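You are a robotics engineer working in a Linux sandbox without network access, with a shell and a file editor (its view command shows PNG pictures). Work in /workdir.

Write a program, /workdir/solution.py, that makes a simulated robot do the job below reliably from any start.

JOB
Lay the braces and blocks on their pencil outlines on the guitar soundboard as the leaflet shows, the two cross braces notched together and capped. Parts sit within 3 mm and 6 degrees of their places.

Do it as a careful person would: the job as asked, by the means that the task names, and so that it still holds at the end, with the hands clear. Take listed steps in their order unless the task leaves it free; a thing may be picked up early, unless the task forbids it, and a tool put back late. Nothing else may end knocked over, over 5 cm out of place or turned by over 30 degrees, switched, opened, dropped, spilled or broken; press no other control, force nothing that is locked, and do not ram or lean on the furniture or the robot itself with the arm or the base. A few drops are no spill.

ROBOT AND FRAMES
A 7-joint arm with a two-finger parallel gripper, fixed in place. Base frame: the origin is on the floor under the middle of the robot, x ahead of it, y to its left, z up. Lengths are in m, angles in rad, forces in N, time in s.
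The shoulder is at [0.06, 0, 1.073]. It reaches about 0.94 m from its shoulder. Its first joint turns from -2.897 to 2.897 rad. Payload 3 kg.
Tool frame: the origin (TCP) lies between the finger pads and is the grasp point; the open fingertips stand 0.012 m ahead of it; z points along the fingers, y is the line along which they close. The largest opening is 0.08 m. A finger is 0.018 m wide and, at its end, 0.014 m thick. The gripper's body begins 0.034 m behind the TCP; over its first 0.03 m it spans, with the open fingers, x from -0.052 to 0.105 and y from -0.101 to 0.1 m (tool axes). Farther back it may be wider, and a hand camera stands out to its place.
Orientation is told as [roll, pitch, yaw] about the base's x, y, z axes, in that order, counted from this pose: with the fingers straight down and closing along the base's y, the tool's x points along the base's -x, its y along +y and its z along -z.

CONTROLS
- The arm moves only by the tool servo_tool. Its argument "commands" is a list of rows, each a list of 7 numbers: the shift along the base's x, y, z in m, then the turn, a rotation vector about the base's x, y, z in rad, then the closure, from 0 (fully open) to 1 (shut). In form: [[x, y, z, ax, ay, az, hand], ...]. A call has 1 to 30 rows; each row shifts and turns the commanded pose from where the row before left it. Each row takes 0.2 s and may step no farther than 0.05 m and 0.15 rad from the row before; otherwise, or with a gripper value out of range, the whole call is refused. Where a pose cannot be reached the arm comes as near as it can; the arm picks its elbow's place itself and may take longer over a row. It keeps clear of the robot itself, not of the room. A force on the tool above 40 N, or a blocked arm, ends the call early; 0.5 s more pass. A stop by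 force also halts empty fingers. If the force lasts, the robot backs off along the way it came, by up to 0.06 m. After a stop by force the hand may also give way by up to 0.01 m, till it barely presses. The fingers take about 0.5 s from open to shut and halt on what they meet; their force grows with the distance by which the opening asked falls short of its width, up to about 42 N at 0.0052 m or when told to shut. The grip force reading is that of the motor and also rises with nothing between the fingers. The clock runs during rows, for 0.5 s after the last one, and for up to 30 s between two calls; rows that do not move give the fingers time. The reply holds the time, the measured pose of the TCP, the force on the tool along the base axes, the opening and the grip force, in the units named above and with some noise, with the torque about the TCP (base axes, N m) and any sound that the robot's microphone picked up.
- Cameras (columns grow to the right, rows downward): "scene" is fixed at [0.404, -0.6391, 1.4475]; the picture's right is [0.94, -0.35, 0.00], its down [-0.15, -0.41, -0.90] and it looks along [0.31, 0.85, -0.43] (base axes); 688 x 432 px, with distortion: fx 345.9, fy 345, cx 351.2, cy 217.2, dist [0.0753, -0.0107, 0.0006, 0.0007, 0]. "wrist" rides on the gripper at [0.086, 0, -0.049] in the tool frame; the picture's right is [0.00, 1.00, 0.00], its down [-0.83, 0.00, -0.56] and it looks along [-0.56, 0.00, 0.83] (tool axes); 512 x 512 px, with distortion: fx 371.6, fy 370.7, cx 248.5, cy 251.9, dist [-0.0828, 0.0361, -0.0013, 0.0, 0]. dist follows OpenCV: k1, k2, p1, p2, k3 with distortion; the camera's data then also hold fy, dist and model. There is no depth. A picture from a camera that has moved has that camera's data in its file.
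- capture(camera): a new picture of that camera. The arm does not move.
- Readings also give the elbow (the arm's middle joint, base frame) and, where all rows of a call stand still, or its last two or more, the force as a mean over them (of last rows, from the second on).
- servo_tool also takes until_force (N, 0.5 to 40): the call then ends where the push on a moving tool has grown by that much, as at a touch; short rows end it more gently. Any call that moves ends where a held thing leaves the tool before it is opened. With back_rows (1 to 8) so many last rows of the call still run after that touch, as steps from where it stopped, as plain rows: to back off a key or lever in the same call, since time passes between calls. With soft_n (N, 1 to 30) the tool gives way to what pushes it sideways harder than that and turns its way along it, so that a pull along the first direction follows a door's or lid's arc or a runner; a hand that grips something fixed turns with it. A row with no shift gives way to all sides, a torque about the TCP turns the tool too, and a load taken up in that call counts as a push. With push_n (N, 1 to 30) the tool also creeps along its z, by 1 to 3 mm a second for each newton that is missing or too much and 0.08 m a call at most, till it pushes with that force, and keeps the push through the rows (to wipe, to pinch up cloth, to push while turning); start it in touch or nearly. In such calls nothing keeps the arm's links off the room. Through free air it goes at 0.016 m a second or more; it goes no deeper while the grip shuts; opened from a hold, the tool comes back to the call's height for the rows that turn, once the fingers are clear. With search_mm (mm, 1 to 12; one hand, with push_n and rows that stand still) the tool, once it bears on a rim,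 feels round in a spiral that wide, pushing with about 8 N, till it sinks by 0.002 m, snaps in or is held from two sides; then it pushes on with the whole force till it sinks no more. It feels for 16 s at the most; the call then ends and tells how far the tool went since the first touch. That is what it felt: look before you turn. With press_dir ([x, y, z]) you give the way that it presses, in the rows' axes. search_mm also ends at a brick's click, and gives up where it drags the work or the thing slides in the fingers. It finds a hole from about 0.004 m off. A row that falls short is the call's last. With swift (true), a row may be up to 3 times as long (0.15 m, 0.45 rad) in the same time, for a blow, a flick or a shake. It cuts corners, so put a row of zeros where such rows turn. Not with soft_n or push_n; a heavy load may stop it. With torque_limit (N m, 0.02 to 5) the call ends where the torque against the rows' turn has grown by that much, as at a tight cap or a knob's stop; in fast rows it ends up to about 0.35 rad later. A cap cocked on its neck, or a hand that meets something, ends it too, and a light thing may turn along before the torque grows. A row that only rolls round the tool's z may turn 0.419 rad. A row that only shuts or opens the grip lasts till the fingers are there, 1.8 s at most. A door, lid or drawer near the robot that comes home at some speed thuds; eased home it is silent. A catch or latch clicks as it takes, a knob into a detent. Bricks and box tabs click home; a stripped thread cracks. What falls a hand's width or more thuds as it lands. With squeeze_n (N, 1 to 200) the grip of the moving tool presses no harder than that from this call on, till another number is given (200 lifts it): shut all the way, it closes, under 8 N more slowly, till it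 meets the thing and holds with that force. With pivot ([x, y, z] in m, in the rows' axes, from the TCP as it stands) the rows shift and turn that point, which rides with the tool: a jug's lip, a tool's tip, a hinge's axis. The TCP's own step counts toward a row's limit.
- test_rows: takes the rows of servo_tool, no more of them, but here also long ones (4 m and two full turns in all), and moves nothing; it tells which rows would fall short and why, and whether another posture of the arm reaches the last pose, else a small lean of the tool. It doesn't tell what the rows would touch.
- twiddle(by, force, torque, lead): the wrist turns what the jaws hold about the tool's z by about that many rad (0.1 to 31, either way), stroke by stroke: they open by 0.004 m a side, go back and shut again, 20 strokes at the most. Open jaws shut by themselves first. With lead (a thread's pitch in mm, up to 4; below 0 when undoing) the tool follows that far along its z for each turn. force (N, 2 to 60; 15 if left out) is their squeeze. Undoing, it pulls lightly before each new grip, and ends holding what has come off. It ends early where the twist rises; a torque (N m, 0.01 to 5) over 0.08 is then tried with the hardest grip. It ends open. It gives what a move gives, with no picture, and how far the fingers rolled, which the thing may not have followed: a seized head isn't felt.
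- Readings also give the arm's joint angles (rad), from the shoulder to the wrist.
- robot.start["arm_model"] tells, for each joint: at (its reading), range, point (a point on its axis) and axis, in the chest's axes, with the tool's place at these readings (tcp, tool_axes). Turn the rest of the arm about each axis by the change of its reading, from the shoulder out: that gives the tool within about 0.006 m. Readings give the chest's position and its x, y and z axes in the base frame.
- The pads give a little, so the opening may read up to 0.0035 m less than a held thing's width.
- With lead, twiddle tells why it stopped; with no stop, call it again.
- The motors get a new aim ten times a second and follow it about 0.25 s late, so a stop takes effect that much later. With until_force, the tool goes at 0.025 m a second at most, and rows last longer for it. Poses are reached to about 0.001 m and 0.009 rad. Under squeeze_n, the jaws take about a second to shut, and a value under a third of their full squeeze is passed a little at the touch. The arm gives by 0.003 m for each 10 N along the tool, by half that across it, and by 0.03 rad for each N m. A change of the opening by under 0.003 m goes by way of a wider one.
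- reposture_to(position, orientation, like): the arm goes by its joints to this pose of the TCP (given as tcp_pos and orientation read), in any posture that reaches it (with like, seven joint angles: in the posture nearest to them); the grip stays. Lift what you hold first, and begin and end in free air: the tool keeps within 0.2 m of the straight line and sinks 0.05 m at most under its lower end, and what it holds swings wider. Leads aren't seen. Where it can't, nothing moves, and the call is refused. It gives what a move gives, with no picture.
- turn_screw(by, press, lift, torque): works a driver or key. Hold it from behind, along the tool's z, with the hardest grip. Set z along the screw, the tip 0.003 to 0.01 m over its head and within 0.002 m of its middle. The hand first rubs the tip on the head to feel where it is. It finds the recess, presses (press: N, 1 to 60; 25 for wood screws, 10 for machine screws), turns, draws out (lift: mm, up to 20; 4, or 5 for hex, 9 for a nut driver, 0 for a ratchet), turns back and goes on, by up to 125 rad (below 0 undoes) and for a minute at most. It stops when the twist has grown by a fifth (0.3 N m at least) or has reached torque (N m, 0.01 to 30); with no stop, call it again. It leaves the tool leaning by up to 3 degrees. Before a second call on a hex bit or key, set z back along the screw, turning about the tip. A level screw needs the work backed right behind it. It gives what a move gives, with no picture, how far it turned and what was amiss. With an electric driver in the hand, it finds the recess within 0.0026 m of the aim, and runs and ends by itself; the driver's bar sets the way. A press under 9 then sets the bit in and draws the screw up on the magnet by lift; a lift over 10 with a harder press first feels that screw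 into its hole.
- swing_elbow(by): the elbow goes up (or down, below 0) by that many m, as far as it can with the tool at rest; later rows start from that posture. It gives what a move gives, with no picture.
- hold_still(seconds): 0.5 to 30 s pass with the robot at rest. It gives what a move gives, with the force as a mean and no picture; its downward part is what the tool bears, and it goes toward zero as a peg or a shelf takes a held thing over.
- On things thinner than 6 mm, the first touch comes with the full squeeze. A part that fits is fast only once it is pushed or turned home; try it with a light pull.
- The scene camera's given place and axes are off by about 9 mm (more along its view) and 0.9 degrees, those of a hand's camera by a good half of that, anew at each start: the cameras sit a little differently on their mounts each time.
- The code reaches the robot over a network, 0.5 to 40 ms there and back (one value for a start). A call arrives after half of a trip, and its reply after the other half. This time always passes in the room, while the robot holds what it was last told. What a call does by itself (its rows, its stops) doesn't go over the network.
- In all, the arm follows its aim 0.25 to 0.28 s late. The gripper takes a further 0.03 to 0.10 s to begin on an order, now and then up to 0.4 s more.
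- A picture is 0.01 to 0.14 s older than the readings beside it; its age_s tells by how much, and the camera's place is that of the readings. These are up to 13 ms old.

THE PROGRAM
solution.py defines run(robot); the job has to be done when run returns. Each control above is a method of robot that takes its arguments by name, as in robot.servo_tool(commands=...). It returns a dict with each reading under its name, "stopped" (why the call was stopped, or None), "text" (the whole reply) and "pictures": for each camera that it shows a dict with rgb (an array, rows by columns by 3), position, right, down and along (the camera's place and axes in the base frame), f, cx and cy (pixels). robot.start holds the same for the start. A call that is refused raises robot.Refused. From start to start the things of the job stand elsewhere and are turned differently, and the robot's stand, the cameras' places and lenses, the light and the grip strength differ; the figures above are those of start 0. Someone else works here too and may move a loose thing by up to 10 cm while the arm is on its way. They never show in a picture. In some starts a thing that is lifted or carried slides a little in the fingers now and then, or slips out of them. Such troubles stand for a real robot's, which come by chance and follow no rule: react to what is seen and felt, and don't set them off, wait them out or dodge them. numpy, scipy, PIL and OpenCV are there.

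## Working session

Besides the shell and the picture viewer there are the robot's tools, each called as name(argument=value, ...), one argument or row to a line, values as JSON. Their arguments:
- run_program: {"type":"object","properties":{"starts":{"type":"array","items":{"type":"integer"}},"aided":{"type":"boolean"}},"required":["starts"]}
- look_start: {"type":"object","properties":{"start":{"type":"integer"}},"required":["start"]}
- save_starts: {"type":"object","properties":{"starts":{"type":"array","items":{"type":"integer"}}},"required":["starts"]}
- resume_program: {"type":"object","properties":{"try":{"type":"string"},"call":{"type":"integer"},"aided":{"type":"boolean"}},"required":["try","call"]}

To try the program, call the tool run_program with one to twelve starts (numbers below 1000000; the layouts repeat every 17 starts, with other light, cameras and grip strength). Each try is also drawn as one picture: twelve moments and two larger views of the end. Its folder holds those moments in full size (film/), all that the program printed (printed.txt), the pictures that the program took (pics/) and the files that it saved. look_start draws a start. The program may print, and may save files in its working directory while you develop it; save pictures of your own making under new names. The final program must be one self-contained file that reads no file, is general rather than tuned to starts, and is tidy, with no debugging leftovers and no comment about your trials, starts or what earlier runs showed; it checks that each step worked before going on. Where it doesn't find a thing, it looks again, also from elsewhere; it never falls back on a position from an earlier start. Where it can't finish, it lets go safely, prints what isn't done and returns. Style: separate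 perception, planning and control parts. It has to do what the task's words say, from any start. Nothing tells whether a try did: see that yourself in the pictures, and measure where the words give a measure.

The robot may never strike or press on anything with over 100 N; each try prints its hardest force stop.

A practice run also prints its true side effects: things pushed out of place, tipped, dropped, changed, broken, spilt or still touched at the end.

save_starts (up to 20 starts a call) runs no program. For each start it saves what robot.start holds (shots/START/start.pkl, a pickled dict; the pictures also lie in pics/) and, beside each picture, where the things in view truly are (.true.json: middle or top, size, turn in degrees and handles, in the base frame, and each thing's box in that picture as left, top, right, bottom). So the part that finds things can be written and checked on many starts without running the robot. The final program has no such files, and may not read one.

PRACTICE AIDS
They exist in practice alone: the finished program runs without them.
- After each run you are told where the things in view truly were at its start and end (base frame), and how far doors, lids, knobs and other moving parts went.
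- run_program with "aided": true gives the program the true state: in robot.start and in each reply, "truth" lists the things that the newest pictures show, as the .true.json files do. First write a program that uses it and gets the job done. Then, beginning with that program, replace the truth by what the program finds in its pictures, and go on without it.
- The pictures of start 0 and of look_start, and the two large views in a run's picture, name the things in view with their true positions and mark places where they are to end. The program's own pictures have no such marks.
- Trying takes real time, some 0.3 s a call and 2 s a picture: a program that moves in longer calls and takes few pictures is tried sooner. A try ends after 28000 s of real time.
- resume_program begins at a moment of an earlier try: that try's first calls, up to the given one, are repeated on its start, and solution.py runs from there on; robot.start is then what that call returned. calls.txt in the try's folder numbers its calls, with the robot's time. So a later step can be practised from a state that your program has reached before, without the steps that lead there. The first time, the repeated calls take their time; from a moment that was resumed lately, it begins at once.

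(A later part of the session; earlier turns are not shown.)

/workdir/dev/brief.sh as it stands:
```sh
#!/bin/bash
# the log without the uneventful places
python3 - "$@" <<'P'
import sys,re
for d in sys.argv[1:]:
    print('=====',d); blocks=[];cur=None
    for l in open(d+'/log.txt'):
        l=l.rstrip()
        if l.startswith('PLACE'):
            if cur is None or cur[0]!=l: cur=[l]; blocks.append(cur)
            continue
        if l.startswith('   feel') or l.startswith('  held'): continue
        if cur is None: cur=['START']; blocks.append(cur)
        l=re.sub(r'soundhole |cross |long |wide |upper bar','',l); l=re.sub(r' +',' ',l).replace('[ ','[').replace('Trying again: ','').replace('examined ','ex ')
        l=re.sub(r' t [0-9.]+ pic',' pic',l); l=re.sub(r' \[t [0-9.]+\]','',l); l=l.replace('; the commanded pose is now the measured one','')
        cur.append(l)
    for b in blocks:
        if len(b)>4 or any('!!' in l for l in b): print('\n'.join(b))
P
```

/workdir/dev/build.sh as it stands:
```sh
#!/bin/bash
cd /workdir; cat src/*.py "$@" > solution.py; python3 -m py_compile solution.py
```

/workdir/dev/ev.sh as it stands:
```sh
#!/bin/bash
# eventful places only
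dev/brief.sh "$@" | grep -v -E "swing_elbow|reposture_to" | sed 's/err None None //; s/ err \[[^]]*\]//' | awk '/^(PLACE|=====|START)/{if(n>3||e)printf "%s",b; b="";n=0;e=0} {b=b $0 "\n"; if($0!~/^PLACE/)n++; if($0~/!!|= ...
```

run_program(
  starts=[87,88,89,90,93,94,95,96,97,98,99,100],
  aided=true,
)

```text
start 87: the program crashed; ended at 2210 s after 1849 calls; force stops 0; side effects: none; picture: runs/026_start87/film.png
truly, at the start (base frame, m): rosewood bridge plate middle [0.333, 0.623, 0.762], turned -45.0 degrees; wide flat brace middle [0.29, 0.645, 0.762], turned 45.0 degrees; soundhole strip middle [0.196, 0.553, 0.763], turned 45.0 degrees; soundhole strip middle [0.146, 0.504, 0.763], turned 45.0 degrees; short soundhole block middle [0.216, 0.658, 0.756], turned -74.0 degrees; lower cross brace middle [0.174, 0.663, 0.759], turned 45.0 degrees; upper cross brace middle [0.2, 0.749, 0.747], turned -137.0 degrees; rosewood lap cap middle [0.237, 0.528, 0.762], turned 45.0 degrees; thick upper bar middle [0.798, 0.11, 0.76], turned 45.0 degrees; long tone bar middle [0.769, 0.139, 0.758], turned 45.0 degrees; long tone bar middle [0.739, 0.169, 0.758], turned 45.0 degrees; neck block middle [0.699, 0.0, 0.78], turned -166.0 degrees; tail block middle [0.647, 0.062, 0.78], turned -86.0 degrees; finger brace middle [0.747, 0.253, 0.757], turned 45.0 degrees; finger brace middle [0.69, 0.197, 0.757], turned 45.0 degrees; finger brace middle [0.634, 0.14, 0.757], turned 45.0 degrees
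truly, at the end (base frame, m): rosewood bridge plate middle [0.496, 0.331, 0.766], turned -45.0 degrees; wide flat brace middle [0.355, 0.473, 0.766], turned 45.0 degrees; soundhole strip middle [0.431, 0.47, 0.767], turned 135.0 degrees; soundhole strip middle [0.358, 0.397, 0.767], turned 135.0 degrees; short soundhole block middle [0.44, 0.388, 0.768], turned -135.0 degrees; lower cross brace middle [0.485, 0.371, 0.771], turned 3.0 degrees; upper cross brace middle [0.455, 0.342, 0.771], turned -93.0 degrees; rosewood lap cap middle [0.457, 0.37, 0.781], turned 3.0 degrees; thick upper bar middle [0.372, 0.458, 0.772], turned -135.0 degrees; long tone bar middle [0.551, 0.253, 0.77], turned 30.0 degrees; long tone bar middle [0.547, 0.296, 0.77], turned 33.0 degrees; neck block middle [0.335, 0.493, 0.792], turned 134.0 degrees; tail block middle [0.595, 0.232, 0.792], turned -45.0 degrees; finger brace middle [0.559, 0.406, 0.769], turned 93.0 degrees; finger brace middle [0.518, 0.404, 0.769], turned 93.0 degrees; finger brace middle [0.478, 0.272, 0.767], turned 17.0 degrees
Not laid: finger brace
tries [2, 2, 2, 2, 2, 2, 3, 2, 5, 2, 2, 2, 3, 9, 24, 2, 4] pics 393 MB 360 cpu 157
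Traceback (most recent call last):
  File "solution.py", line 2367, in run
    raise SystemError('test build: deliberate end so that it never stands as the final program')
SystemError: test build: deliberate end so that it never stands as the final program

start 88: the program crashed; ended at 4125 s after 3439 calls; force stops 0; side effects: none; picture: runs/026_start88/film.png
truly, at the start (base frame, m): rosewood bridge plate middle [0.258, 0.622, 0.762], turned -45.0 degrees; wide flat brace middle [0.215, 0.643, 0.762], turned 45.0 degrees; soundhole strip middle [0.122, 0.55, 0.763], turned 45.0 degrees; soundhole strip middle [0.072, 0.501, 0.763], turned 45.0 degrees; short soundhole block middle [0.088, 0.448, 0.756], turned 3.0 degrees; lower cross brace middle [0.101, 0.686, 0.759], turned 44.0 degrees; upper cross brace middle [0.024, 0.689, 0.747], turned 49.0 degrees; rosewood lap cap middle [0.163, 0.526, 0.762], turned 45.0 degrees; thick upper bar middle [0.802, 0.168, 0.76], turned -128.0 degrees; long tone bar middle [0.631, 0.03, 0.758], turned -46.0 degrees; long tone bar middle [0.668, 0.169, 0.758], turned 45.0 degrees; neck block middle [0.685, 0.08, 0.78], turned 9.0 degrees; tail block middle [0.54, 0.016, 0.78], turned 11.0 degrees; finger brace middle [0.676, 0.253, 0.757], turned 45.0 degrees; finger brace middle [0.619, 0.197, 0.757], turned 45.0 degrees; finger brace middle [0.563, 0.14, 0.757], turned 45.0 degrees
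truly, at the end (base frame, m): 
Not laid: lower cross brace, upper cross brace, lap cap
tries [2, 4, 9, 3, 4, 24, 2, 2, 4, 2, 3, 2, 2, 2, 3, 3, 3] pics 797 MB 376 cpu 435
Traceback (most recent call last):
  File "solution.py", line 2367, in run
    raise SystemError('test build: deliberate end so that it never stands as the final program')
SystemError: test build: deliberate end so that it never stands as the final program

start 89: the program crashed; ended at 1453 s after 1140 calls; force stops 0; side effects: none; picture: runs/026_start89/film.png
truly, at the start (base frame, m): rosewood bridge plate middle [0.632, 0.362, 0.762], turned -88.0 degrees; wide flat brace middle [0.616, 0.407, 0.762], turned 2.0 degrees; soundhole strip middle [0.484, 0.402, 0.763], turned 2.0 degrees; soundhole strip middle [0.414, 0.399, 0.763], turned 2.0 degrees; short soundhole block middle [0.388, 0.538, 0.744], turned -178.0 degrees; lower cross brace middle [0.509, 0.475, 0.76], turned -5.0 degrees; upper cross brace middle [0.518, 0.574, 0.747], turned -177.0 degrees; rosewood lap cap middle [0.498, 0.356, 0.762], turned 2.0 degrees; thick upper bar middle [0.592, -0.337, 0.76], turned 0.0 degrees; long tone bar middle [0.592, -0.295, 0.758], turned 0.0 degrees; long tone bar middle [0.592, -0.253, 0.758], turned 0.0 degrees; neck block middle [0.396, -0.303, 0.78], turned 61.0 degrees; tail block middle [0.74, -0.229, 0.768], turned -90.0 degrees; finger brace middle [0.657, -0.199, 0.757], turned 0.0 degrees; finger brace middle [0.577, -0.199, 0.757], turned 0.0 degrees; finger brace middle [0.497, -0.199, 0.757], turned 0.0 degrees
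truly, at the end (base frame, m): rosewood bridge plate middle [0.535, 0.034, 0.766], turned -90.0 degrees; wide flat brace middle [0.536, 0.234, 0.766], turned 0.0 degrees; soundhole strip middle [0.587, 0.178, 0.767], turned 90.0 degrees; soundhole strip middle [0.483, 0.177, 0.767], turned 90.0 degrees; short soundhole block middle [0.535, 0.113, 0.768], turned 180.0 degrees; lower cross brace middle [0.556, 0.069, 0.771], turned -42.0 degrees; upper cross brace middle [0.514, 0.07, 0.771], turned -138.0 degrees; rosewood lap cap middle [0.535, 0.088, 0.781], turned -42.0 degrees; thick upper bar middle [0.535, 0.211, 0.772], turned 0.0 degrees; long tone bar middle [0.517, -0.06, 0.77], turned -15.0 degrees; long tone bar middle [0.545, -0.027, 0.77], turned -12.0 degrees; neck block middle [0.536, 0.261, 0.792], turned 90.0 degrees; tail block middle [0.535, -0.107, 0.792], turned -90.0 degrees; finger brace middle [0.633, 0.042, 0.769], turned 48.0 degrees; finger brace middle [0.602, 0.07, 0.769], turned 48.0 degrees; finger brace middle [0.469, 0.069, 0.769], turned 132.0 degrees
All parts lie on their outlines.
tries [2, 2, 2, 2, 2, 2, 2, 5, 2, 2, 2, 3, 2, 2, 2, 2, 2] pics 203 MB 274 cpu 57
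Traceback (most recent call last):
  File "solution.py", line 2367, in run
    raise SystemError('test build: deliberate end so that it never stands as the final program')
SystemError: test build: deliberate end so that it never stands as the final program

start 90: the program crashed; ended at 1677 s after 1314 calls; force stops 0; side effects: none; picture: runs/026_start90/film.png
truly, at the start (base frame, m): rosewood bridge plate middle [0.522, 0.207, 0.762], turned -90.0 degrees; wide flat brace middle [0.507, 0.253, 0.762], turned 0.0 degrees; soundhole strip middle [0.375, 0.253, 0.763], turned 0.0 degrees; soundhole strip middle [0.305, 0.253, 0.763], turned 0.0 degrees; short soundhole block middle [0.468, 0.499, 0.744], turned 54.0 degrees; lower cross brace middle [0.437, 0.347, 0.759], turned 0.0 degrees; upper cross brace middle [0.504, 0.285, 0.759], turned 3.0 degrees; rosewood lap cap middle [0.387, 0.207, 0.762], turned 0.0 degrees; thick upper bar middle [0.546, -0.462, 0.76], turned 160.0 degrees; long tone bar middle [0.643, -0.275, 0.746], turned -96.0 degrees; long tone bar middle [0.492, -0.403, 0.758], turned 0.0 degrees; neck block middle [0.305, -0.436, 0.78], turned -15.0 degrees; tail block middle [0.351, -0.567, 0.768], turned 129.0 degrees; finger brace middle [0.557, -0.349, 0.757], turned 0.0 degrees; finger brace middle [0.477, -0.349, 0.757], turned 0.0 degrees; finger brace middle [0.397, -0.349, 0.757], turned 0.0 degrees
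truly, at the end (base frame, m): rosewood bridge plate middle [0.434, -0.116, 0.766], turned -90.0 degrees; wide flat brace middle [0.435, 0.084, 0.766], turned 0.0 degrees; soundhole strip middle [0.487, 0.027, 0.767], turned 90.0 degrees; soundhole strip middle [0.384, 0.027, 0.767], turned 90.0 degrees; short soundhole block middle [0.435, -0.037, 0.768], turned 0.0 degrees; lower cross brace middle [0.456, -0.082, 0.771], turned -43.0 degrees; upper cross brace middle [0.415, -0.081, 0.771], turned -138.0 degrees; rosewood lap cap middle [0.435, -0.063, 0.781], turned -42.0 degrees; thick upper bar middle [0.436, 0.061, 0.772], turned 180.0 degrees; long tone bar middle [0.418, -0.21, 0.77], turned 165.0 degrees; long tone bar middle [0.446, -0.177, 0.77], turned -12.0 degrees; neck block middle [0.436, 0.112, 0.792], turned 90.0 degrees; tail block middle [0.434, -0.257, 0.792], turned 90.0 degrees; finger brace middle [0.534, -0.109, 0.769], turned 48.0 degrees; finger brace middle [0.502, -0.081, 0.769], turned -132.0 degrees; finger brace middle [0.369, -0.081, 0.769], turned -48.0 degrees
All parts lie on their outlines.
tries [3, 2, 2, 2, 2, 3, 2, 2, 2, 3, 3, 2, 4, 2, 2, 2, 2] pics 214 MB 259 cpu 63
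Traceback (most recent call last):
  File "solution.py", line 2367, in run
    raise SystemError('test build: deliberate end so that it never stands as the final program')
SystemError: test build: deliberate end so that it never stands as the final program

start 93: the program crashed; ended at 2117 s after 1676 calls; force stops 0; side effects: none; picture: runs/026_start93/film.png
truly, at the start (base frame, m): rosewood bridge plate middle [0.696, 0.375, 0.762], turned -87.0 degrees; wide flat brace middle [0.679, 0.421, 0.762], turned 3.0 degrees; soundhole strip middle [0.547, 0.413, 0.763], turned 3.0 degrees; soundhole strip middle [0.477, 0.409, 0.763], turned 3.0 degrees; short soundhole block middle [0.678, 0.501, 0.756], turned 81.0 degrees; lower cross brace middle [0.406, 0.449, 0.748], turned 89.0 degrees; upper cross brace middle [0.546, 0.596, 0.756], turned 67.0 degrees; rosewood lap cap middle [0.562, 0.368, 0.762], turned 3.0 degrees; thick upper bar middle [0.642, -0.337, 0.76], turned 0.0 degrees; long tone bar middle [0.642, -0.295, 0.758], turned 0.0 degrees; long tone bar middle [0.642, -0.253, 0.758], turned 0.0 degrees; neck block middle [0.497, -0.38, 0.776], turned 142.0 degrees; tail block middle [0.591, -0.428, 0.768], turned 21.0 degrees; finger brace middle [0.707, -0.199, 0.757], turned 0.0 degrees; finger brace middle [0.627, -0.199, 0.757], turned 0.0 degrees; finger brace middle [0.547, -0.199, 0.757], turned 0.0 degrees
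truly, at the end (base frame, m): rosewood bridge plate middle [0.584, 0.034, 0.766], turned -90.0 degrees; wide flat brace middle [0.585, 0.233, 0.766], turned 0.0 degrees; soundhole strip middle [0.637, 0.178, 0.767], turned 90.0 degrees; soundhole strip middle [0.534, 0.179, 0.767], turned 90.0 degrees; short soundhole block middle [0.585, 0.113, 0.768], turned 0.0 degrees; lower cross brace middle [0.606, 0.069, 0.771], turned -42.0 degrees; upper cross brace middle [0.564, 0.069, 0.771], turned -138.0 degrees; rosewood lap cap middle [0.585, 0.088, 0.781], turned -42.0 degrees; thick upper bar middle [0.585, 0.211, 0.772], turned 0.0 degrees; long tone bar middle [0.568, -0.059, 0.77], turned -15.0 degrees; long tone bar middle [0.595, -0.026, 0.77], turned -13.0 degrees; neck block middle [0.584, 0.262, 0.792], turned 90.0 degrees; tail block middle [0.585, -0.107, 0.792], turned 90.0 degrees; finger brace middle [0.683, 0.042, 0.769], turned 48.0 degrees; finger brace middle [0.652, 0.069, 0.769], turned 48.0 degrees; finger brace middle [0.487, 0.042, 0.769], turned -48.0 degrees
All parts lie on their outlines.
tries [2, 2, 2, 2, 2, 3, 3, 4, 3, 2, 8, 2, 2, 4, 2, 2, 2] pics 295 MB 281 cpu 81
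Traceback (most recent call last):
  File "solution.py", line 2367, in run
    raise SystemError('test build: deliberate end so that it never stands as the final program')
SystemError: test build: deliberate end so that it never stands as the final program

start 94: the program crashed; ended at 1619 s after 1225 calls; force stops 0; side effects: none; picture: runs/026_start94/film.png
truly, at the start (base frame, m): rosewood bridge plate middle [0.292, 0.648, 0.762], turned -45.0 degrees; wide flat brace middle [0.249, 0.67, 0.762], turned 45.0 degrees; soundhole strip middle [0.155, 0.578, 0.763], turned 45.0 degrees; soundhole strip middle [0.105, 0.528, 0.763], turned 45.0 degrees; short soundhole block middle [0.081, 0.674, 0.756], turned -138.0 degrees; lower cross brace middle [0.108, 0.775, 0.748], turned -135.0 degrees; upper cross brace middle [0.164, 0.657, 0.759], turned 45.0 degrees; rosewood lap cap middle [0.196, 0.553, 0.762], turned 45.0 degrees; thick upper bar middle [0.614, 0.154, 0.76], turned 44.0 degrees; long tone bar middle [0.733, 0.175, 0.758], turned 45.0 degrees; long tone bar middle [0.562, 0.013, 0.746], turned 132.0 degrees; neck block middle [0.71, -0.013, 0.768], turned -154.0 degrees; tail block middle [0.65, 0.071, 0.78], turned 29.0 degrees; finger brace middle [0.711, 0.288, 0.757], turned 45.0 degrees; finger brace middle [0.655, 0.232, 0.757], turned 45.0 degrees; finger brace middle [0.598, 0.175, 0.757], turned 45.0 degrees
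truly, at the end (base frame, m): rosewood bridge plate middle [0.461, 0.367, 0.766], turned -45.0 degrees; wide flat brace middle [0.319, 0.508, 0.766], turned 45.0 degrees; soundhole strip middle [0.396, 0.506, 0.767], turned 135.0 degrees; soundhole strip middle [0.322, 0.432, 0.767], turned 135.0 degrees; short soundhole block middle [0.404, 0.423, 0.768], turned -135.0 degrees; lower cross brace middle [0.45, 0.407, 0.771], turned 3.0 degrees; upper cross brace middle [0.421, 0.377, 0.771], turned -93.0 degrees; rosewood lap cap middle [0.422, 0.405, 0.781], turned 3.0 degrees; thick upper bar middle [0.336, 0.493, 0.772], turned 45.0 degrees; long tone bar middle [0.511, 0.331, 0.77], turned 33.0 degrees; long tone bar middle [0.515, 0.288, 0.77], turned 30.0 degrees; neck block middle [0.299, 0.528, 0.792], turned 135.0 degrees; tail block middle [0.559, 0.267, 0.792], turned -45.0 degrees; finger brace middle [0.525, 0.441, 0.769], turned 93.0 degrees; finger brace middle [0.483, 0.44, 0.769], turned -87.0 degrees; finger brace middle [0.387, 0.345, 0.769], turned -3.0 degrees
All parts lie on their outlines.
tries [2, 2, 2, 2, 2, 2, 2, 2, 3, 2, 5, 2, 2, 2, 2, 2, 3] pics 206 MB 298 cpu 65
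Traceback (most recent call last):
  File "solution.py", line 2367, in run
    raise SystemError('test build: deliberate end so that it never stands as the final program')
SystemError: test build: deliberate end so that it never stands as the final program

start 95: the program crashed; ended at 1586 s after 1240 calls; force stops 0; side effects: none; picture: runs/026_start95/film.png
truly, at the start (base frame, m): rosewood bridge plate middle [0.61, 0.362, 0.762], turned -90.0 degrees; wide flat brace middle [0.595, 0.408, 0.762], turned 0.0 degrees; soundhole strip middle [0.463, 0.407, 0.763], turned 0.0 degrees; soundhole strip middle [0.393, 0.407, 0.763], turned 0.0 degrees; short soundhole block middle [0.355, 0.136, 0.744], turned -117.0 degrees; lower cross brace middle [0.524, 0.502, 0.759], turned 0.0 degrees; upper cross brace middle [0.476, 0.575, 0.747], turned 16.0 degrees; rosewood lap cap middle [0.475, 0.361, 0.762], turned 0.0 degrees; thick upper bar middle [0.723, -0.234, 0.748], turned 95.0 degrees; long tone bar middle [0.529, -0.271, 0.758], turned -7.0 degrees; long tone bar middle [0.554, -0.229, 0.758], turned 0.0 degrees; neck block middle [0.352, -0.355, 0.775], turned 89.0 degrees; tail block middle [0.463, -0.383, 0.768], turned 84.0 degrees; finger brace middle [0.657, -0.199, 0.757], turned 0.0 degrees; finger brace middle [0.577, -0.199, 0.757], turned 0.0 degrees; finger brace middle [0.497, -0.199, 0.757], turned 0.0 degrees
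truly, at the end (base frame, m): rosewood bridge plate middle [0.536, 0.034, 0.766], turned -90.0 degrees; wide flat brace middle [0.535, 0.234, 0.766], turned 0.0 degrees; soundhole strip middle [0.588, 0.178, 0.767], turned 90.0 degrees; soundhole strip middle [0.483, 0.178, 0.767], turned 90.0 degrees; short soundhole block middle [0.535, 0.114, 0.768], turned 180.0 degrees; lower cross brace middle [0.556, 0.069, 0.771], turned -42.0 degrees; upper cross brace middle [0.514, 0.069, 0.771], turned -138.0 degrees; rosewood lap cap middle [0.534, 0.088, 0.781], turned -42.0 degrees; thick upper bar middle [0.535, 0.211, 0.772], turned 0.0 degrees; long tone bar middle [0.518, -0.059, 0.77], turned -15.0 degrees; long tone bar middle [0.546, -0.027, 0.77], turned -13.0 degrees; neck block middle [0.535, 0.263, 0.792], turned 90.0 degrees; tail block middle [0.534, -0.107, 0.792], turned 90.0 degrees; finger brace middle [0.633, 0.041, 0.769], turned 48.0 degrees; finger brace middle [0.437, 0.042, 0.769], turned -48.0 degrees; finger brace middle [0.602, 0.069, 0.769], turned 48.0 degrees
All parts lie on their outlines.
tries [2, 2, 3, 2, 2, 2, 2, 2, 3, 2, 2, 2, 5, 2, 3, 2, 2] pics 199 MB 279 cpu 68
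Traceback (most recent call last):
  File "solution.py", line 2367, in run
    raise SystemError('test build: deliberate end so that it never stands as the final program')
SystemError: test build: deliberate end so that it never stands as the final program

start 96: the program crashed; ended at 2969 s after 2504 calls; force stops 0; side effects: none; picture: runs/026_start96/film.png
truly, at the start (base frame, m): rosewood bridge plate middle [0.277, 0.643, 0.762], turned -48.0 degrees; wide flat brace middle [0.235, 0.667, 0.762], turned 42.0 degrees; soundhole strip middle [0.137, 0.578, 0.763], turned 42.0 degrees; soundhole strip middle [0.086, 0.531, 0.763], turned 42.0 degrees; short soundhole block middle [0.044, 0.596, 0.756], turned 27.0 degrees; lower cross brace middle [0.142, 0.764, 0.758], turned -163.0 degrees; upper cross brace middle [0.15, 0.657, 0.759], turned 42.0 degrees; rosewood lap cap middle [0.177, 0.552, 0.762], turned 42.0 degrees; thick upper bar middle [0.794, 0.048, 0.755], turned 144.0 degrees; long tone bar middle [0.733, 0.175, 0.758], turned 45.0 degrees; long tone bar middle [0.704, 0.204, 0.758], turned 45.0 degrees; neck block middle [0.716, -0.017, 0.768], turned 114.0 degrees; tail block middle [0.685, 0.338, 0.768], turned 135.0 degrees; finger brace middle [0.711, 0.288, 0.757], turned 45.0 degrees; finger brace middle [0.655, 0.232, 0.757], turned 45.0 degrees; finger brace middle [0.598, 0.175, 0.757], turned 45.0 degrees
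truly, at the end (base frame, m): 
All parts lie on their outlines.
tries [2, 3, 2, 2, 3, 2, 12, 2, 2, 2, 3, 5, 3, 2, 2, 2, 5] pics 563 MB 352 cpu 199
Traceback (most recent call last):
  File "solution.py", line 2367, in run
    raise SystemError('test build: deliberate end so that it never stands as the final program')
SystemError: test build: deliberate end so that it never stands as the final program

start 97: the program crashed; ended at 2297 s after 1911 calls; force stops 0; side effects: none; picture: runs/026_start97/film.png
truly, at the start (base frame, m): rosewood bridge plate middle [0.612, 0.317, 0.762], turned -92.0 degrees; wide flat brace middle [0.599, 0.364, 0.762], turned -2.0 degrees; soundhole strip middle [0.467, 0.369, 0.763], turned -2.0 degrees; soundhole strip middle [0.397, 0.372, 0.763], turned -2.0 degrees; lower cross brace middle [0.497, 0.538, 0.748], turned 6.0 degrees; upper cross brace middle [0.591, 0.394, 0.759], turned 0.0 degrees; thick upper bar middle [0.612, -0.387, 0.76], turned -4.0 degrees; long tone bar middle [0.592, -0.345, 0.758], turned 0.0 degrees; long tone bar middle [0.526, -0.29, 0.758], turned -180.0 degrees; neck block middle [0.528, -0.452, 0.768], turned -97.0 degrees; tail block middle [0.354, -0.121, 0.768], turned -178.0 degrees; finger brace middle [0.657, -0.249, 0.757], turned 0.0 degrees; finger brace middle [0.577, -0.249, 0.757], turned 0.0 degrees; finger brace middle [0.497, -0.249, 0.757], turned 0.0 degrees; finger brace middle [0.417, -0.249, 0.757], turned 0.0 degrees; guitar soundboard middle [0.535, 0.03, 0.753], turned -90.0 degrees
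truly, at the end (base frame, m): rosewood bridge plate middle [0.536, -0.016, 0.766], turned -90.0 degrees; wide flat brace middle [0.535, 0.184, 0.766], turned 0.0 degrees; soundhole strip middle [0.587, 0.128, 0.767], turned 90.0 degrees; soundhole strip middle [0.484, 0.128, 0.767], turned 90.0 degrees; lower cross brace middle [0.556, 0.019, 0.771], turned -42.0 degrees; upper cross brace middle [0.514, 0.019, 0.771], turned -138.0 degrees; rosewood lap cap middle [0.534, 0.038, 0.781], turned -42.0 degrees; thick upper bar middle [0.535, 0.161, 0.772], turned 0.0 degrees; long tone bar middle [0.546, -0.077, 0.77], turned -13.0 degrees; long tone bar middle [0.648, -0.199, 0.743], turned -180.0 degrees; neck block middle [0.535, 0.212, 0.792], turned -90.0 degrees; tail block middle [0.534, -0.157, 0.792], turned 90.0 degrees; finger brace middle [0.633, -0.009, 0.769], turned 48.0 degrees; finger brace middle [0.468, 0.019, 0.769], turned -48.0 degrees; finger brace middle [0.437, -0.009, 0.769], turned -48.0 degrees; cross brace board middle [0.529, 0.389, 0.75], turned -92.0 degrees
Not laid: long tone bar
tries [2, 2, 2, 3, 2, 2, 2, 2, 2, 11, 24, 2, 3, 2, 2, 2, 3] pics 412 MB 369 cpu 197
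Traceback (most recent call last):
  File "solution.py", line 2367, in run
    raise SystemError('test build: deliberate end so that it never stands as the final program')
SystemError: test build: deliberate end so that it never stands as the final program

start 98: the program crashed; ended at 1808 s after 1394 calls; force stops 0; side effects: none; picture: runs/026_start98/film.png
truly, at the start (base frame, m): rosewood bridge plate middle [0.26, 0.731, 0.762], turned -36.0 degrees; wide flat brace middle [0.214, 0.746, 0.762], turned 54.0 degrees; soundhole strip middle [0.136, 0.64, 0.763], turned 54.0 degrees; soundhole strip middle [0.094, 0.584, 0.763], turned 54.0 degrees; short soundhole block middle [0.127, 0.531, 0.756], turned 27.0 degrees; lower cross brace middle [0.023, 0.73, 0.756], turned -145.0 degrees; upper cross brace middle [0.097, 0.691, 0.759], turned 54.0 degrees; rosewood lap cap middle [0.18, 0.623, 0.762], turned 54.0 degrees; thick upper bar middle [0.763, 0.145, 0.76], turned 45.0 degrees; long tone bar middle [0.774, -0.043, 0.746], turned 52.0 degrees; long tone bar middle [0.704, 0.204, 0.758], turned 45.0 degrees; neck block middle [0.582, -0.005, 0.777], turned 165.0 degrees; tail block middle [0.716, -0.011, 0.748], turned 113.0 degrees; finger brace middle [0.711, 0.288, 0.757], turned 45.0 degrees; finger brace middle [0.655, 0.232, 0.757], turned 45.0 degrees; finger brace middle [0.598, 0.175, 0.757], turned 45.0 degrees
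truly, at the end (base frame, m): rosewood bridge plate middle [0.461, 0.368, 0.766], turned -45.0 degrees; wide flat brace middle [0.32, 0.509, 0.766], turned 45.0 degrees; soundhole strip middle [0.395, 0.505, 0.767], turned 135.0 degrees; soundhole strip middle [0.322, 0.433, 0.767], turned 135.0 degrees; short soundhole block middle [0.405, 0.424, 0.768], turned -135.0 degrees; lower cross brace middle [0.45, 0.407, 0.771], turned 3.0 degrees; upper cross brace middle [0.421, 0.377, 0.771], turned -93.0 degrees; rosewood lap cap middle [0.422, 0.404, 0.781], turned 3.0 degrees; thick upper bar middle [0.336, 0.492, 0.772], turned 45.0 degrees; long tone bar middle [0.515, 0.288, 0.77], turned 30.0 degrees; long tone bar middle [0.512, 0.331, 0.77], turned 33.0 degrees; neck block middle [0.299, 0.528, 0.792], turned 135.0 degrees; tail block middle [0.56, 0.267, 0.792], turned 135.0 degrees; finger brace middle [0.524, 0.442, 0.769], turned 93.0 degrees; finger brace middle [0.482, 0.439, 0.769], turned 93.0 degrees; finger brace middle [0.388, 0.344, 0.769], turned -3.0 degrees
All parts lie on their outlines.
tries [2, 2, 2, 2, 2, 3, 2, 2, 2, 2, 3, 2, 2, 2, 3, 2, 6] pics 262 MB 317 cpu 84
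Traceback (most recent call last):
  File "solution.py", line 2367, in run
    raise SystemError('test build: deliberate end so that it never stands as the final program')
SystemError: test build: deliberate end so that it never stands as the final program

start 99: the program crashed; ended at 2996 s after 2480 calls; force stops 0; side effects: none; picture: runs/026_start99/film.png
truly, at the start (base frame, m): rosewood bridge plate middle [0.251, 0.535, 0.762], turned -46.0 degrees; wide flat brace middle [0.208, 0.558, 0.762], turned 44.0 degrees; soundhole strip middle [0.113, 0.466, 0.763], turned 44.0 degrees; soundhole strip middle [0.063, 0.417, 0.763], turned 44.0 degrees; short soundhole block middle [0.169, 0.25, 0.744], turned -123.0 degrees; lower cross brace middle [0.092, 0.577, 0.759], turned 44.0 degrees; upper cross brace middle [0.123, 0.545, 0.759], turned 44.0 degrees; rosewood lap cap middle [0.154, 0.441, 0.762], turned 44.0 degrees; thick upper bar middle [0.728, 0.039, 0.76], turned 45.0 degrees; long tone bar middle [0.698, 0.069, 0.758], turned 45.0 degrees; long tone bar middle [0.772, 0.19, 0.757], turned -126.0 degrees; neck block middle [0.745, -0.078, 0.768], turned 15.0 degrees; tail block middle [0.346, 0.075, 0.768], turned -124.0 degrees; finger brace middle [0.676, 0.182, 0.757], turned 45.0 degrees; finger brace middle [0.619, 0.126, 0.757], turned 45.0 degrees; finger brace middle [0.563, 0.069, 0.757], turned 45.0 degrees
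truly, at the end (base frame, m): rosewood bridge plate middle [0.278, 0.513, 0.752], turned -45.0 degrees; wide flat brace middle [0.283, 0.402, 0.766], turned 45.0 degrees; soundhole strip middle [0.36, 0.4, 0.767], turned 135.0 degrees; soundhole strip middle [0.287, 0.325, 0.767], turned 135.0 degrees; short soundhole block middle [0.369, 0.317, 0.768], turned -135.0 degrees; lower cross brace middle [0.415, 0.3, 0.771], turned 2.0 degrees; upper cross brace middle [0.385, 0.271, 0.771], turned -93.0 degrees; rosewood lap cap middle [0.387, 0.298, 0.781], turned -177.0 degrees; thick upper bar middle [0.3, 0.386, 0.772], turned 45.0 degrees; long tone bar middle [0.476, 0.226, 0.77], turned 32.0 degrees; long tone bar middle [0.479, 0.183, 0.77], turned -150.0 degrees; neck block middle [0.264, 0.422, 0.792], turned -46.0 degrees; tail block middle [0.524, 0.161, 0.792], turned -45.0 degrees; finger brace middle [0.489, 0.335, 0.769], turned 93.0 degrees; finger brace middle [0.448, 0.333, 0.769], turned 93.0 degrees; finger brace middle [0.353, 0.239, 0.769], turned -3.0 degrees
Not laid: bridge plate
tries [2, 27, 4, 2, 2, 3, 6, 4, 3, 2, 2, 3, 2, 2, 3, 2, 2] pics 521 MB 409 cpu 217
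Traceback (most recent call last):
  File "solution.py", line 2367, in run
    raise SystemError('test build: deliberate end so that it never stands as the final program')
SystemError: test build: deliberate end so that it never stands as the final program

start 100: the program crashed; ended at 1870 s after 1431 calls; force stops 0; side effects: none; picture: runs/026_start100/film.png
truly, at the start (base frame, m): rosewood bridge plate middle [0.348, 0.632, 0.762], turned -45.0 degrees; wide flat brace middle [0.305, 0.654, 0.762], turned 45.0 degrees; soundhole strip middle [0.212, 0.56, 0.763], turned 45.0 degrees; soundhole strip middle [0.162, 0.511, 0.763], turned 45.0 degrees; short soundhole block middle [0.114, 0.456, 0.744], turned 58.0 degrees; lower cross brace middle [0.092, 0.682, 0.757], turned -48.0 degrees; upper cross brace middle [0.315, 0.739, 0.759], turned -140.0 degrees; rosewood lap cap middle [0.253, 0.536, 0.762], turned 45.0 degrees; thick upper bar middle [0.798, 0.11, 0.76], turned 45.0 degrees; long tone bar middle [0.769, 0.139, 0.758], turned 45.0 degrees; long tone bar middle [0.771, 0.208, 0.758], turned 31.0 degrees; neck block middle [0.783, -0.009, 0.754], turned -10.0 degrees; tail block middle [0.664, 0.037, 0.78], turned 133.0 degrees; finger brace middle [0.747, 0.253, 0.757], turned 45.0 degrees; finger brace middle [0.69, 0.197, 0.757], turned 45.0 degrees; finger brace middle [0.634, 0.14, 0.757], turned 45.0 degrees
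truly, at the end (base frame, m): rosewood bridge plate middle [0.495, 0.332, 0.766], turned -45.0 degrees; wide flat brace middle [0.354, 0.473, 0.766], turned 45.0 degrees; soundhole strip middle [0.431, 0.47, 0.767], turned 135.0 degrees; soundhole strip middle [0.357, 0.397, 0.767], turned 135.0 degrees; short soundhole block middle [0.44, 0.388, 0.768], turned 45.0 degrees; lower cross brace middle [0.485, 0.372, 0.771], turned 3.0 degrees; upper cross brace middle [0.456, 0.343, 0.771], turned -93.0 degrees; rosewood lap cap middle [0.458, 0.37, 0.781], turned 3.0 degrees; thick upper bar middle [0.371, 0.457, 0.772], turned 45.0 degrees; long tone bar middle [0.55, 0.252, 0.77], turned 30.0 degrees; long tone bar middle [0.547, 0.296, 0.77], turned 32.0 degrees; neck block middle [0.335, 0.493, 0.792], turned -45.0 degrees; tail block middle [0.595, 0.231, 0.792], turned 135.0 degrees; finger brace middle [0.56, 0.406, 0.769], turned 93.0 degrees; finger brace middle [0.518, 0.404, 0.769], turned 93.0 degrees; finger brace middle [0.424, 0.31, 0.769], turned -3.0 degrees
All parts lie on their outlines.
tries [2, 2, 5, 2, 2, 3, 2, 5, 2, 2, 2, 3, 2, 2, 2, 5, 2] pics 249 MB 268 cpu 77
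Traceback (most recent call last):
  File "solution.py", line 2367, in run
    raise SystemError('test build: deliberate end so that it never stands as the final program')
SystemError: test build: deliberate end so that it never stands as the final program
```

```bash
cd /workdir; dev/build.sh; grep -c TESTDROP runs/026_start*/log.txt | tr '\n' ' '; ls -la runs/026_start{87,88,97,99}/pics.pkl; dev/ev.sh runs/026_start99 | head -40 | cut -c1-150
```

```text
runs/026_start100/log.txt:4 runs/026_start87/log.txt:3 runs/026_start88/log.txt:8 runs/026_start89/log.txt:3 runs/026_start90/log.txt:3 runs/026_start93/log.txt:5 runs/026_start94/log.txt:3 runs/026_start95/log.txt:2 runs/026_start96/log.txt:6 runs/026_start97/log.txt:3 runs/026_start98/log.txt:3 runs/026_start99/log.txt:5 -rw-r--r-- 1 agent agent 309314580 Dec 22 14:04 runs/026_start87/pics.pkl
-rw-r--r-- 1 agent agent 627286820 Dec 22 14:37 runs/026_start88/pics.pkl
-rw-r--r-- 1 agent agent 324268720 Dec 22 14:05 runs/026_start97/pics.pkl
-rw-r--r-- 1 agent agent 410058260 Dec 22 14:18 runs/026_start99/pics.pkl
===== runs/026_start99
PLACE 1 bridge plate
 ex bridge plate [70.7 263.4 -2. ] yaw -0.7 tilt 0.0 fit 0.75 0 pic 35
 take bridge plate [0. 0. 13.] lean 0/0 open 0.044 cost 0.1 to [0. -54. 0.]
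 TESTDROP at [61. 226. 45.]
search_near ['bridge plate [63.3 228. -12.7] yaw -0.1 tilt 38.0']
!! test drop.
review changed []
 ex bridge plate [63.2 227.9 -11.9] yaw -0.0 tilt 38.7 fit 0.57 39 pic 50
survey 17 parts
!! there is no way to hold the bridge plate.
 ex bridge plate [63.8 228.8 -7.5] yaw 0.1 tilt 4.7 fit 0.31 39 pic 77
 DRAG bridge plate [63.8 228.8 -7.5] yaw 0.1 tilt 4.7 -> bridge plate [138.8 229. -10. ] yaw 0.1 tilt 0.0
review changed []
 poor fit 0.11 pic 87
search_near ['bridge plate [73.7 228.9 -13.6] yaw 0.2 tilt 33.3']
!! the bridge plate isn't where it was seen.
 ex bridge plate [74.2 228.8 -13.2] yaw -0.1 tilt 33.5 fit 0.37 40 pic 95
survey 17 parts
!! there is no way to hold the bridge plate.
review changed []
 poor fit 0.27 pic 125
search_near ['bridge plate [74.4 227.8 -12.3] yaw 0.1 tilt 39.1']
!! the bridge plate isn't where it was seen.
 ex bridge plate [74.1 227.7 -11.8] yaw 0.0 tilt 39.9 fit 0.55 40 pic 133
survey 17 parts
!! there is no way to hold the bridge plate.
 ex bridge plate [75.9 224.2 -7. ] yaw 0.1 tilt 17.9 fit 0.37 40 pic 160
survey 17 parts
!! there is no way to hold the bridge plate.
PLACE 2 short soundhole block
 ex short block [-188.9 119.3 -19.5] yaw -166.9 tilt 0.0 fit 0.65 0 pic 184
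 take short block [-2.1 0. 15.7] lean 10/10 open 0.019 cost 1.2 to [0. 26. 0.]
!! the short block has been moved.
 poor fit 0.00 pic 188
search_near ['short block [-181.4 89.9 -19. ] yaw -166.9 tilt 0.7']
!! the short block isn't where it was seen.
 ex short block [-181.6 89.9 -19.5] yaw -166.6 tilt 0.0 fit 0.56 0 pic 196
 take short block [-2.1 0. 15.7] lean 10/10 open 0.019 cost 1.4 to [0. 26. 0.]
 ex short block [-0. 25.6 4.5] yaw -179.9 tilt 0.0 fit 0.69 0 pic 200
```

```bash
cd /workdir; dev/ev.sh runs/026_start87 | grep -A60 "PLACE 13" | head -52 | cut -c1-150; echo ======; dev/ev.sh runs/026_start88 | grep -A40 "PLACE 5" | head -36 | cut -c1-150
```

```text
PLACE 13 finger brace
 ex finger brace [-37.4 -286.7 -7. ] yaw 179.8 tilt 0.0 fit 0.70 0 pic 153
 take finger brace [-4.1 0. 17. ] lean 20/20 open 0.018 cost 2.4 to [-67. -18. 0.]
 TESTDROP at [-55. -94. 55.]
search_near ['finger brace [-54.2 -83.7 2.6] yaw 152.2 tilt 90.0']
!! test drop.
review changed []
 ex finger brace [-54.1 -84. 3. ] yaw 152.3 tilt 90.0 fit 0.58 90 pic 168
survey 17 parts
!! there is no way to hold the finger brace.
 ex finger brace [-117.4 -287. -7. ] yaw 179.8 tilt 0.0 fit 0.63 0 pic 195
 take finger brace [4.1 -0. 20.6] lean 20/20 open 0.018 cost 3.4 to [-67. -18. 0.]
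 ex finger brace [-67.6 -18. 5. ] yaw -48.5 tilt 0.0 fit 0.72 0 pic 199
PLACE 14 finger brace
 ex finger brace [-54. -84. 3.] yaw 152.0 tilt 90.0 fit 0.60 90 pic 202
survey 17 parts
!! there is no way to hold the finger brace.
 ex finger brace [-54.3 -83.7 3. ] yaw 152.4 tilt 90.0 fit 0.62 90 pic 226
survey 17 parts
!! there is no way to hold the finger brace.
 ex finger brace [-54.4 -83.8 3. ] yaw 152.2 tilt 90.0 fit 0.52 90 pic 253
survey 17 parts
!! there is no way to hold the finger brace.
 ex finger brace [-54. -83.9 3. ] yaw 152.1 tilt 90.0 fit 0.68 90 pic 277
survey 17 parts
!! there is no way to hold the finger brace.
PLACE 16 tail block
 ex tail block [-83. -352. 16.] yaw 139.2 tilt 0.0 fit 0.42 0 pic 311
 take tail block [0. 0. 45.] lean 0/0 open 0.028 cost 0.1 to [0. -195. 0.]
 TESTDROP at [-74. -336. 61.]
search_near ['tail block [-73.8 -335.1 15.8] yaw 143.4 tilt 0.4']
!! test drop.
review changed []
 ex tail block [-73.9 -334.5 16. ] yaw 143.7 tilt 0.0 fit 0.48 0 pic 326
 take tail block [0. 0. 45.] lean 0/0 open 0.028 cost 0.1 to [0. -195. 0.]
 ex tail block [0.2 -195.2 28. ] yaw -179.3 tilt 0.0 fit 0.49 0 pic 330
review changed ['tail block']
 ex tail block [0.2 -195.1 28. ] yaw -179.3 tilt 0.0 fit 0.45 0 pic 339
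PLACE 14 finger brace
 ex finger brace [-53.9 -84. 3. ] yaw 152.1 tilt 90.0 fit 0.64 90 pic 342
survey 17 parts
!! there is no way to hold the finger brace.
 ex finger brace [-54.1 -83.9 3. ] yaw 152.2 tilt 90.0 fit 0.62 90 pic 366
survey 17 parts
!! there is no way to hold the finger brace.
PLACE 16 tail block
 ex tail block [0.4 -195. 28. ] yaw -179.4 tilt 0.0 fit 0.44 0 pic 393
!! Not laid: finger brace
======
PLACE 5 lower cross brace
 ex lower brace [20.2 425.7 -4.5] yaw -0.8 tilt 0.0 fit 0.63 0 pic 93
 take lower brace [0. 0. 18.1] lean 0/0 open 0.019 cost 0.9 to [21. -19. 0.]
 TESTDROP at [21. 405. 51.]
search_near ['lower brace [19.1 405.5 -4.7] yaw -2.9 tilt 0.1']
!! test drop.
review changed []
 ex lower brace [19.4 405.1 -4.5] yaw -2.9 tilt 0.0 fit 0.65 0 pic 108
 take lower brace [0. 0. 18.1] lean 0/0 open 0.019 cost 0.9 to [21. -19. 0.]
 ex lower brace [20.7 -19.2 7.5] yaw -42.4 tilt 0.0 fit 0.78 0 pic 112
PLACE 8 thick upper bar
 ex thick [152.1 -435.7 -4. ] yaw -172.8 tilt 0.0 fit 0.58 0 pic 129
 take thick [-0. 0. 19.3] lean 0/0 open 0.022 cost 0.8 to [0. 123. 0.]
 TESTDROP at [3. 123. 57.]
search_near ['thick [1.8 125.1 8. ] yaw -179.2 tilt 0.0']
!! test drop.
review changed []
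 ex thick [2. 125.4 8. ] yaw -179.3 tilt 0.0 fit 0.59 0 pic 144
 take thick [-0. 0. 19.3] lean 0/0 open 0.022 cost 0.9 to [0. 123. 0.]
 ex thick [-0.4 123.5 8. ] yaw -180.0 tilt 0.0 fit 0.52 0 pic 148
PLACE 10 long tone bar
 ex tone bar [-66.2 -413.2 -6. ] yaw 88.6 tilt 0.0 fit 0.55 0 pic 158
 ex neck block [6.5 -415.9 16. ] yaw 53.9 tilt 0.0 fit 0.54 0 pic 161
 take neck block [0. 0. 45.] lean 0/0 open 0.040 cost 0.2 to [1. 412. -12.]
 TESTDROP at [3. -87. 92.]
search_near ['neck block [29.1 -45.2 31.1] yaw 51.1 tilt 1.0']
!! test drop.
review changed ['short block', 'lower brace', 'upper brace', 'lap cap']
 poor fit 0.26 pic 176
search_near []
!! Looking again: the short block isn't where it was seen.
 ex upper brace [30.5 -5.8 7.5] yaw -34.8 tilt 0.0 fit 0.69 0 pic 187
 ex upper brace [-12.4 -9.6 7.5] yaw -135.2 tilt 0.0 fit 0.73 0 pic 190
 poor fit 0.10 pic 193
search_near ['short block [3.3 28.5 4.3] yaw 169.8 tilt 0.7']
!! Looking again: the lap cap isn't where it was seen.
```

```bash
cd /workdir; dev/ev.sh runs/026_start97 | grep -A60 "PLACE 9" | grep -v "^survey" | head -40 | cut -c1-150; echo =====; dev/ev.sh runs/026_start99 | grep -v "^survey" | tail -22 | cut -c1-150; echo ====; dev/ev.sh runs/026_start96 | grep -A70 "PLACE 6" | grep -v "^survey"| head -40 | cut -c1-150
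```

```text
PLACE 9 long tone bar
 ex tone bar [-8.1 -327.7 -6. ] yaw -179.6 tilt 0.0 fit 0.72 0 pic 106
 take tone bar [-0. 0. 14.5] lean 0/0 open 0.018 cost 0.1 to [11. -115. 0.]
 TESTDROP at [1. -251. 47.]
search_near ['tone bar [2.8 -236.1 -15.8] yaw 179.9 tilt 90.0']
!! test drop.
review changed []
 ex tone bar [3.7 -235. -17.5] yaw 180.0 tilt 157.9 fit 0.54 151 pic 121
 DRAG tone bar [3.7 -235. -17.5] yaw 180.0 tilt 157.9 -> tone bar [78.7 -235. -18. ] yaw 179.9 tilt 180.0
review changed []
 ex tone bar [62.8 -236.1 -21. ] yaw -179.7 tilt 90.0 fit 0.49 90 pic 134
 DRAG tone bar [62.8 -236.1 -21. ] yaw -179.7 tilt 90.0 -> tone bar [117.8 -236.1 -21. ] yaw -179.7 tilt 90.0
review changed []
 ex tone bar [113.2 -236.4 -21. ] yaw -179.8 tilt 90.0 fit 0.55 90 pic 144
!! there is no way to hold the tone bar.
 ex tone bar [57.4 -382.7 -6. ] yaw 180.0 tilt 0.0 fit 0.67 0 pic 171
 take tone bar [-0. 0. 14.5] lean 0/0 open 0.018 cost 0.1 to [11. -115. 0.]
review changed []
 ex tone bar [11.1 -114.5 5.2] yaw 167.3 tilt 0.6 fit 0.66 0 pic 181
PLACE 10 long tone bar
 ex tone bar [113. -236.5 -21. ] yaw -179.8 tilt 90.0 fit 0.48 90 pic 184
!! there is no way to hold the tone bar.
 ex tone bar [113.1 -236.7 -21. ] yaw -179.7 tilt 90.0 fit 0.50 90 pic 208
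!! there is no way to hold the tone bar.
 ex tone bar [113.1 -236.6 -21. ] yaw -179.7 tilt 90.0 fit 0.49 90 pic 235
!! there is no way to hold the tone bar.
 ex tone bar [113.1 -236.6 -21. ] yaw -179.7 tilt 90.0 fit 0.53 90 pic 259
!! there is no way to hold the tone bar.
PLACE 12 finger brace
 ex finger brace [42.3 -286.5 -7. ] yaw 179.9 tilt 0.0 fit 0.63 0 pic 293
 take finger brace [-0. 0. 14.5] lean 0/0 open 0.018 cost 0.0 to [67. -18. 0.]
 TESTDROP at [61. -95. 50.]
search_near ['finger brace [60.5 -95. 4.4] yaw -146.0 tilt 0.1']
!! test drop.
review changed []
 ex finger brace [60.6 -95.3 5. ] yaw -146.4 tilt 0.0 fit 0.47 0 pic 308
 take finger brace [-0. 0. 18.1] lean 0/0 open 0.018 cost 0.9 to [67. -18. 0.]
 ex finger brace [66.8 -18.6 4.2] yaw -132.2 tilt 1.3 fit 0.65 0 pic 312
PLACE 16 tail block
 ex tail block [-180.5 -159.1 4. ] yaw 92.5 tilt 0.0 fit 0.48 0 pic 336
=====
 ex upper brace [-20.5 -18.3 7.5] yaw -138.3 tilt 0.0 fit 0.73 0 pic 426
 take upper brace [-0. 0. 14.5] lean 0/0 open 0.019 cost 0.0 to [32. -427. -12.]
 TESTDROP at [33. -427. 40.]
search_near ['upper brace [33. -427. -4.9] yaw -180.0 tilt 0.1']
!! test drop.
review changed ['lower brace']
 ex lower brace [21.8 -19. 7.5] yaw -42.5 tilt 0.0 fit 0.68 0 pic 441
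 ex bridge plate [74. 227.6 -12.3] yaw 0.0 tilt 40.2 fit 0.52 40 pic 444
!! there is no way to hold the bridge plate.
 ex bridge plate [74.8 225.3 -9.5] yaw 0.5 tilt 26.4 fit 0.31 40 pic 468
!! there is no way to hold the bridge plate.
PLACE 6 upper cross brace
 ex upper brace [32.2 -426.9 -4.5] yaw 180.0 tilt 0.0 fit 0.77 0 pic 498
 take upper brace [-0. 0. 14.5] lean 0/0 open 0.019 cost 0.0 to [-21. -19. 0.]
review changed []
 ex upper brace [-21.4 -19. 7.5] yaw -137.8 tilt 0.0 fit 0.80 0 pic 508
PLACE 7 lap cap
 ex lap cap [66.9 -406.6 -9.5] yaw -135.1 tilt 0.0 fit 0.88 180 pic 511
 take lap cap [-0. 0. 14.4] lean 0/0 open 0.019 cost 0.8 to [0. 0. 15.]
 ex lap cap [-0.3 -0.5 17.5] yaw 138.1 tilt 0.0 fit 0.64 180 pic 515
review changed []
!! Not laid: bridge plate
====
PLACE 6 upper cross brace
 ex upper brace [-14.7 370.7 -4.5] yaw -2.7 tilt 0.0 fit 0.59 0 pic 100
 take upper brace [-0. 0. 18.1] lean 0/0 open 0.019 cost 0.8 to [-21. -19. 0.]
 TESTDROP at [-16. 331. 58.]
search_near ['upper brace [-10. 351.9 -8.8] yaw -10.7 tilt 90.0']
!! test drop.
review changed []
 ex upper brace [-9.9 352.1 -8.5] yaw -10.8 tilt 90.0 fit 0.70 90 pic 115
 ex neck block [-90.2 -505.9 4. ] yaw -20.8 tilt 0.0 fit 0.64 0 pic 118
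 take neck block [0. 0. 45.] lean 0/0 open 0.040 cost 0.2 to [-117. -397. -12.]
 ex upper brace [-9.8 352.2 -8.5] yaw -10.9 tilt 90.0 fit 0.62 90 pic 122
 ex neck block [-117. -397.3 16. ] yaw -90.1 tilt 0.0 fit 0.46 0 pic 125
 take upper brace [-0. -11.4 7.5] lean 0/0 open 0.027 cost 0.6 to [-121. -390. 47.]
 ex upper brace [-121. -397.1 47.4] yaw -179.9 tilt 90.7 fit 0.80 90 pic 129
 take upper brace [45. 0. 12.5] lean 91/8 open 0.050 cost 1.0 to [-43. 419. -9.]
 ex upper brace [-44.8 419.6 -4.5] yaw -3.2 tilt 0.0 fit 0.65 0 pic 133
 take upper brace [-0. 0. 18.1] lean 0/0 open 0.019 cost 0.8 to [-21. -19. 0.]
review changed []
 ex upper brace [-21.3 -18.9 7.5] yaw -138.2 tilt 0.0 fit 0.70 0 pic 143
PLACE 10 long tone bar
 ex tone bar [57.9 -382.6 -6. ] yaw 179.9 tilt 0.0 fit 0.68 0 pic 167
 take tone bar [-0. 0. 14.5] lean 0/0 open 0.018 cost 0.1 to [-17. -148. 0.]
 TESTDROP at [-7. -176. 47.]
search_near ['tone bar [-8.5 -176.3 5.2] yaw 166.8 tilt 0.0']
!! test drop.
review changed []
 ex tone bar [-8.3 -176. 6. ] yaw 166.8 tilt 0.0 fit 0.62 0 pic 182
 take tone bar [-0. 0. 14.5] lean 0/0 open 0.018 cost 0.1 to [-17. -148. 0.]
 ex tone bar [-16.9 -147.2 6. ] yaw 165.1 tilt 0.0 fit 0.56 0 pic 186
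PLACE 11 finger brace
 ex finger brace [122.3 -286.4 -7. ] yaw 179.8 tilt 0.0 fit 0.61 0 pic 189
 take finger brace [-0. 0. 14.5] lean 0/0 open 0.018 cost 1.0 to [98. -46. 0.]
 TESTDROP at [119. -237. 60.]
search_near []
!! test drop.
review changed ['upper brace']
 ex upper brace [-21.2 -19. 7.5] yaw -138.2 tilt 0.0 fit 0.70 0 pic 204
PLACE 6 upper cross brace
 ex lower brace [-20.8 -18.7 7.5] yaw -138.2 tilt 0.0 fit 0.71 0 pic 231
 ex lower brace [-21.1 -19. 7.5] yaw -138.1 tilt 0.0 fit 0.71 0 pic 255
```

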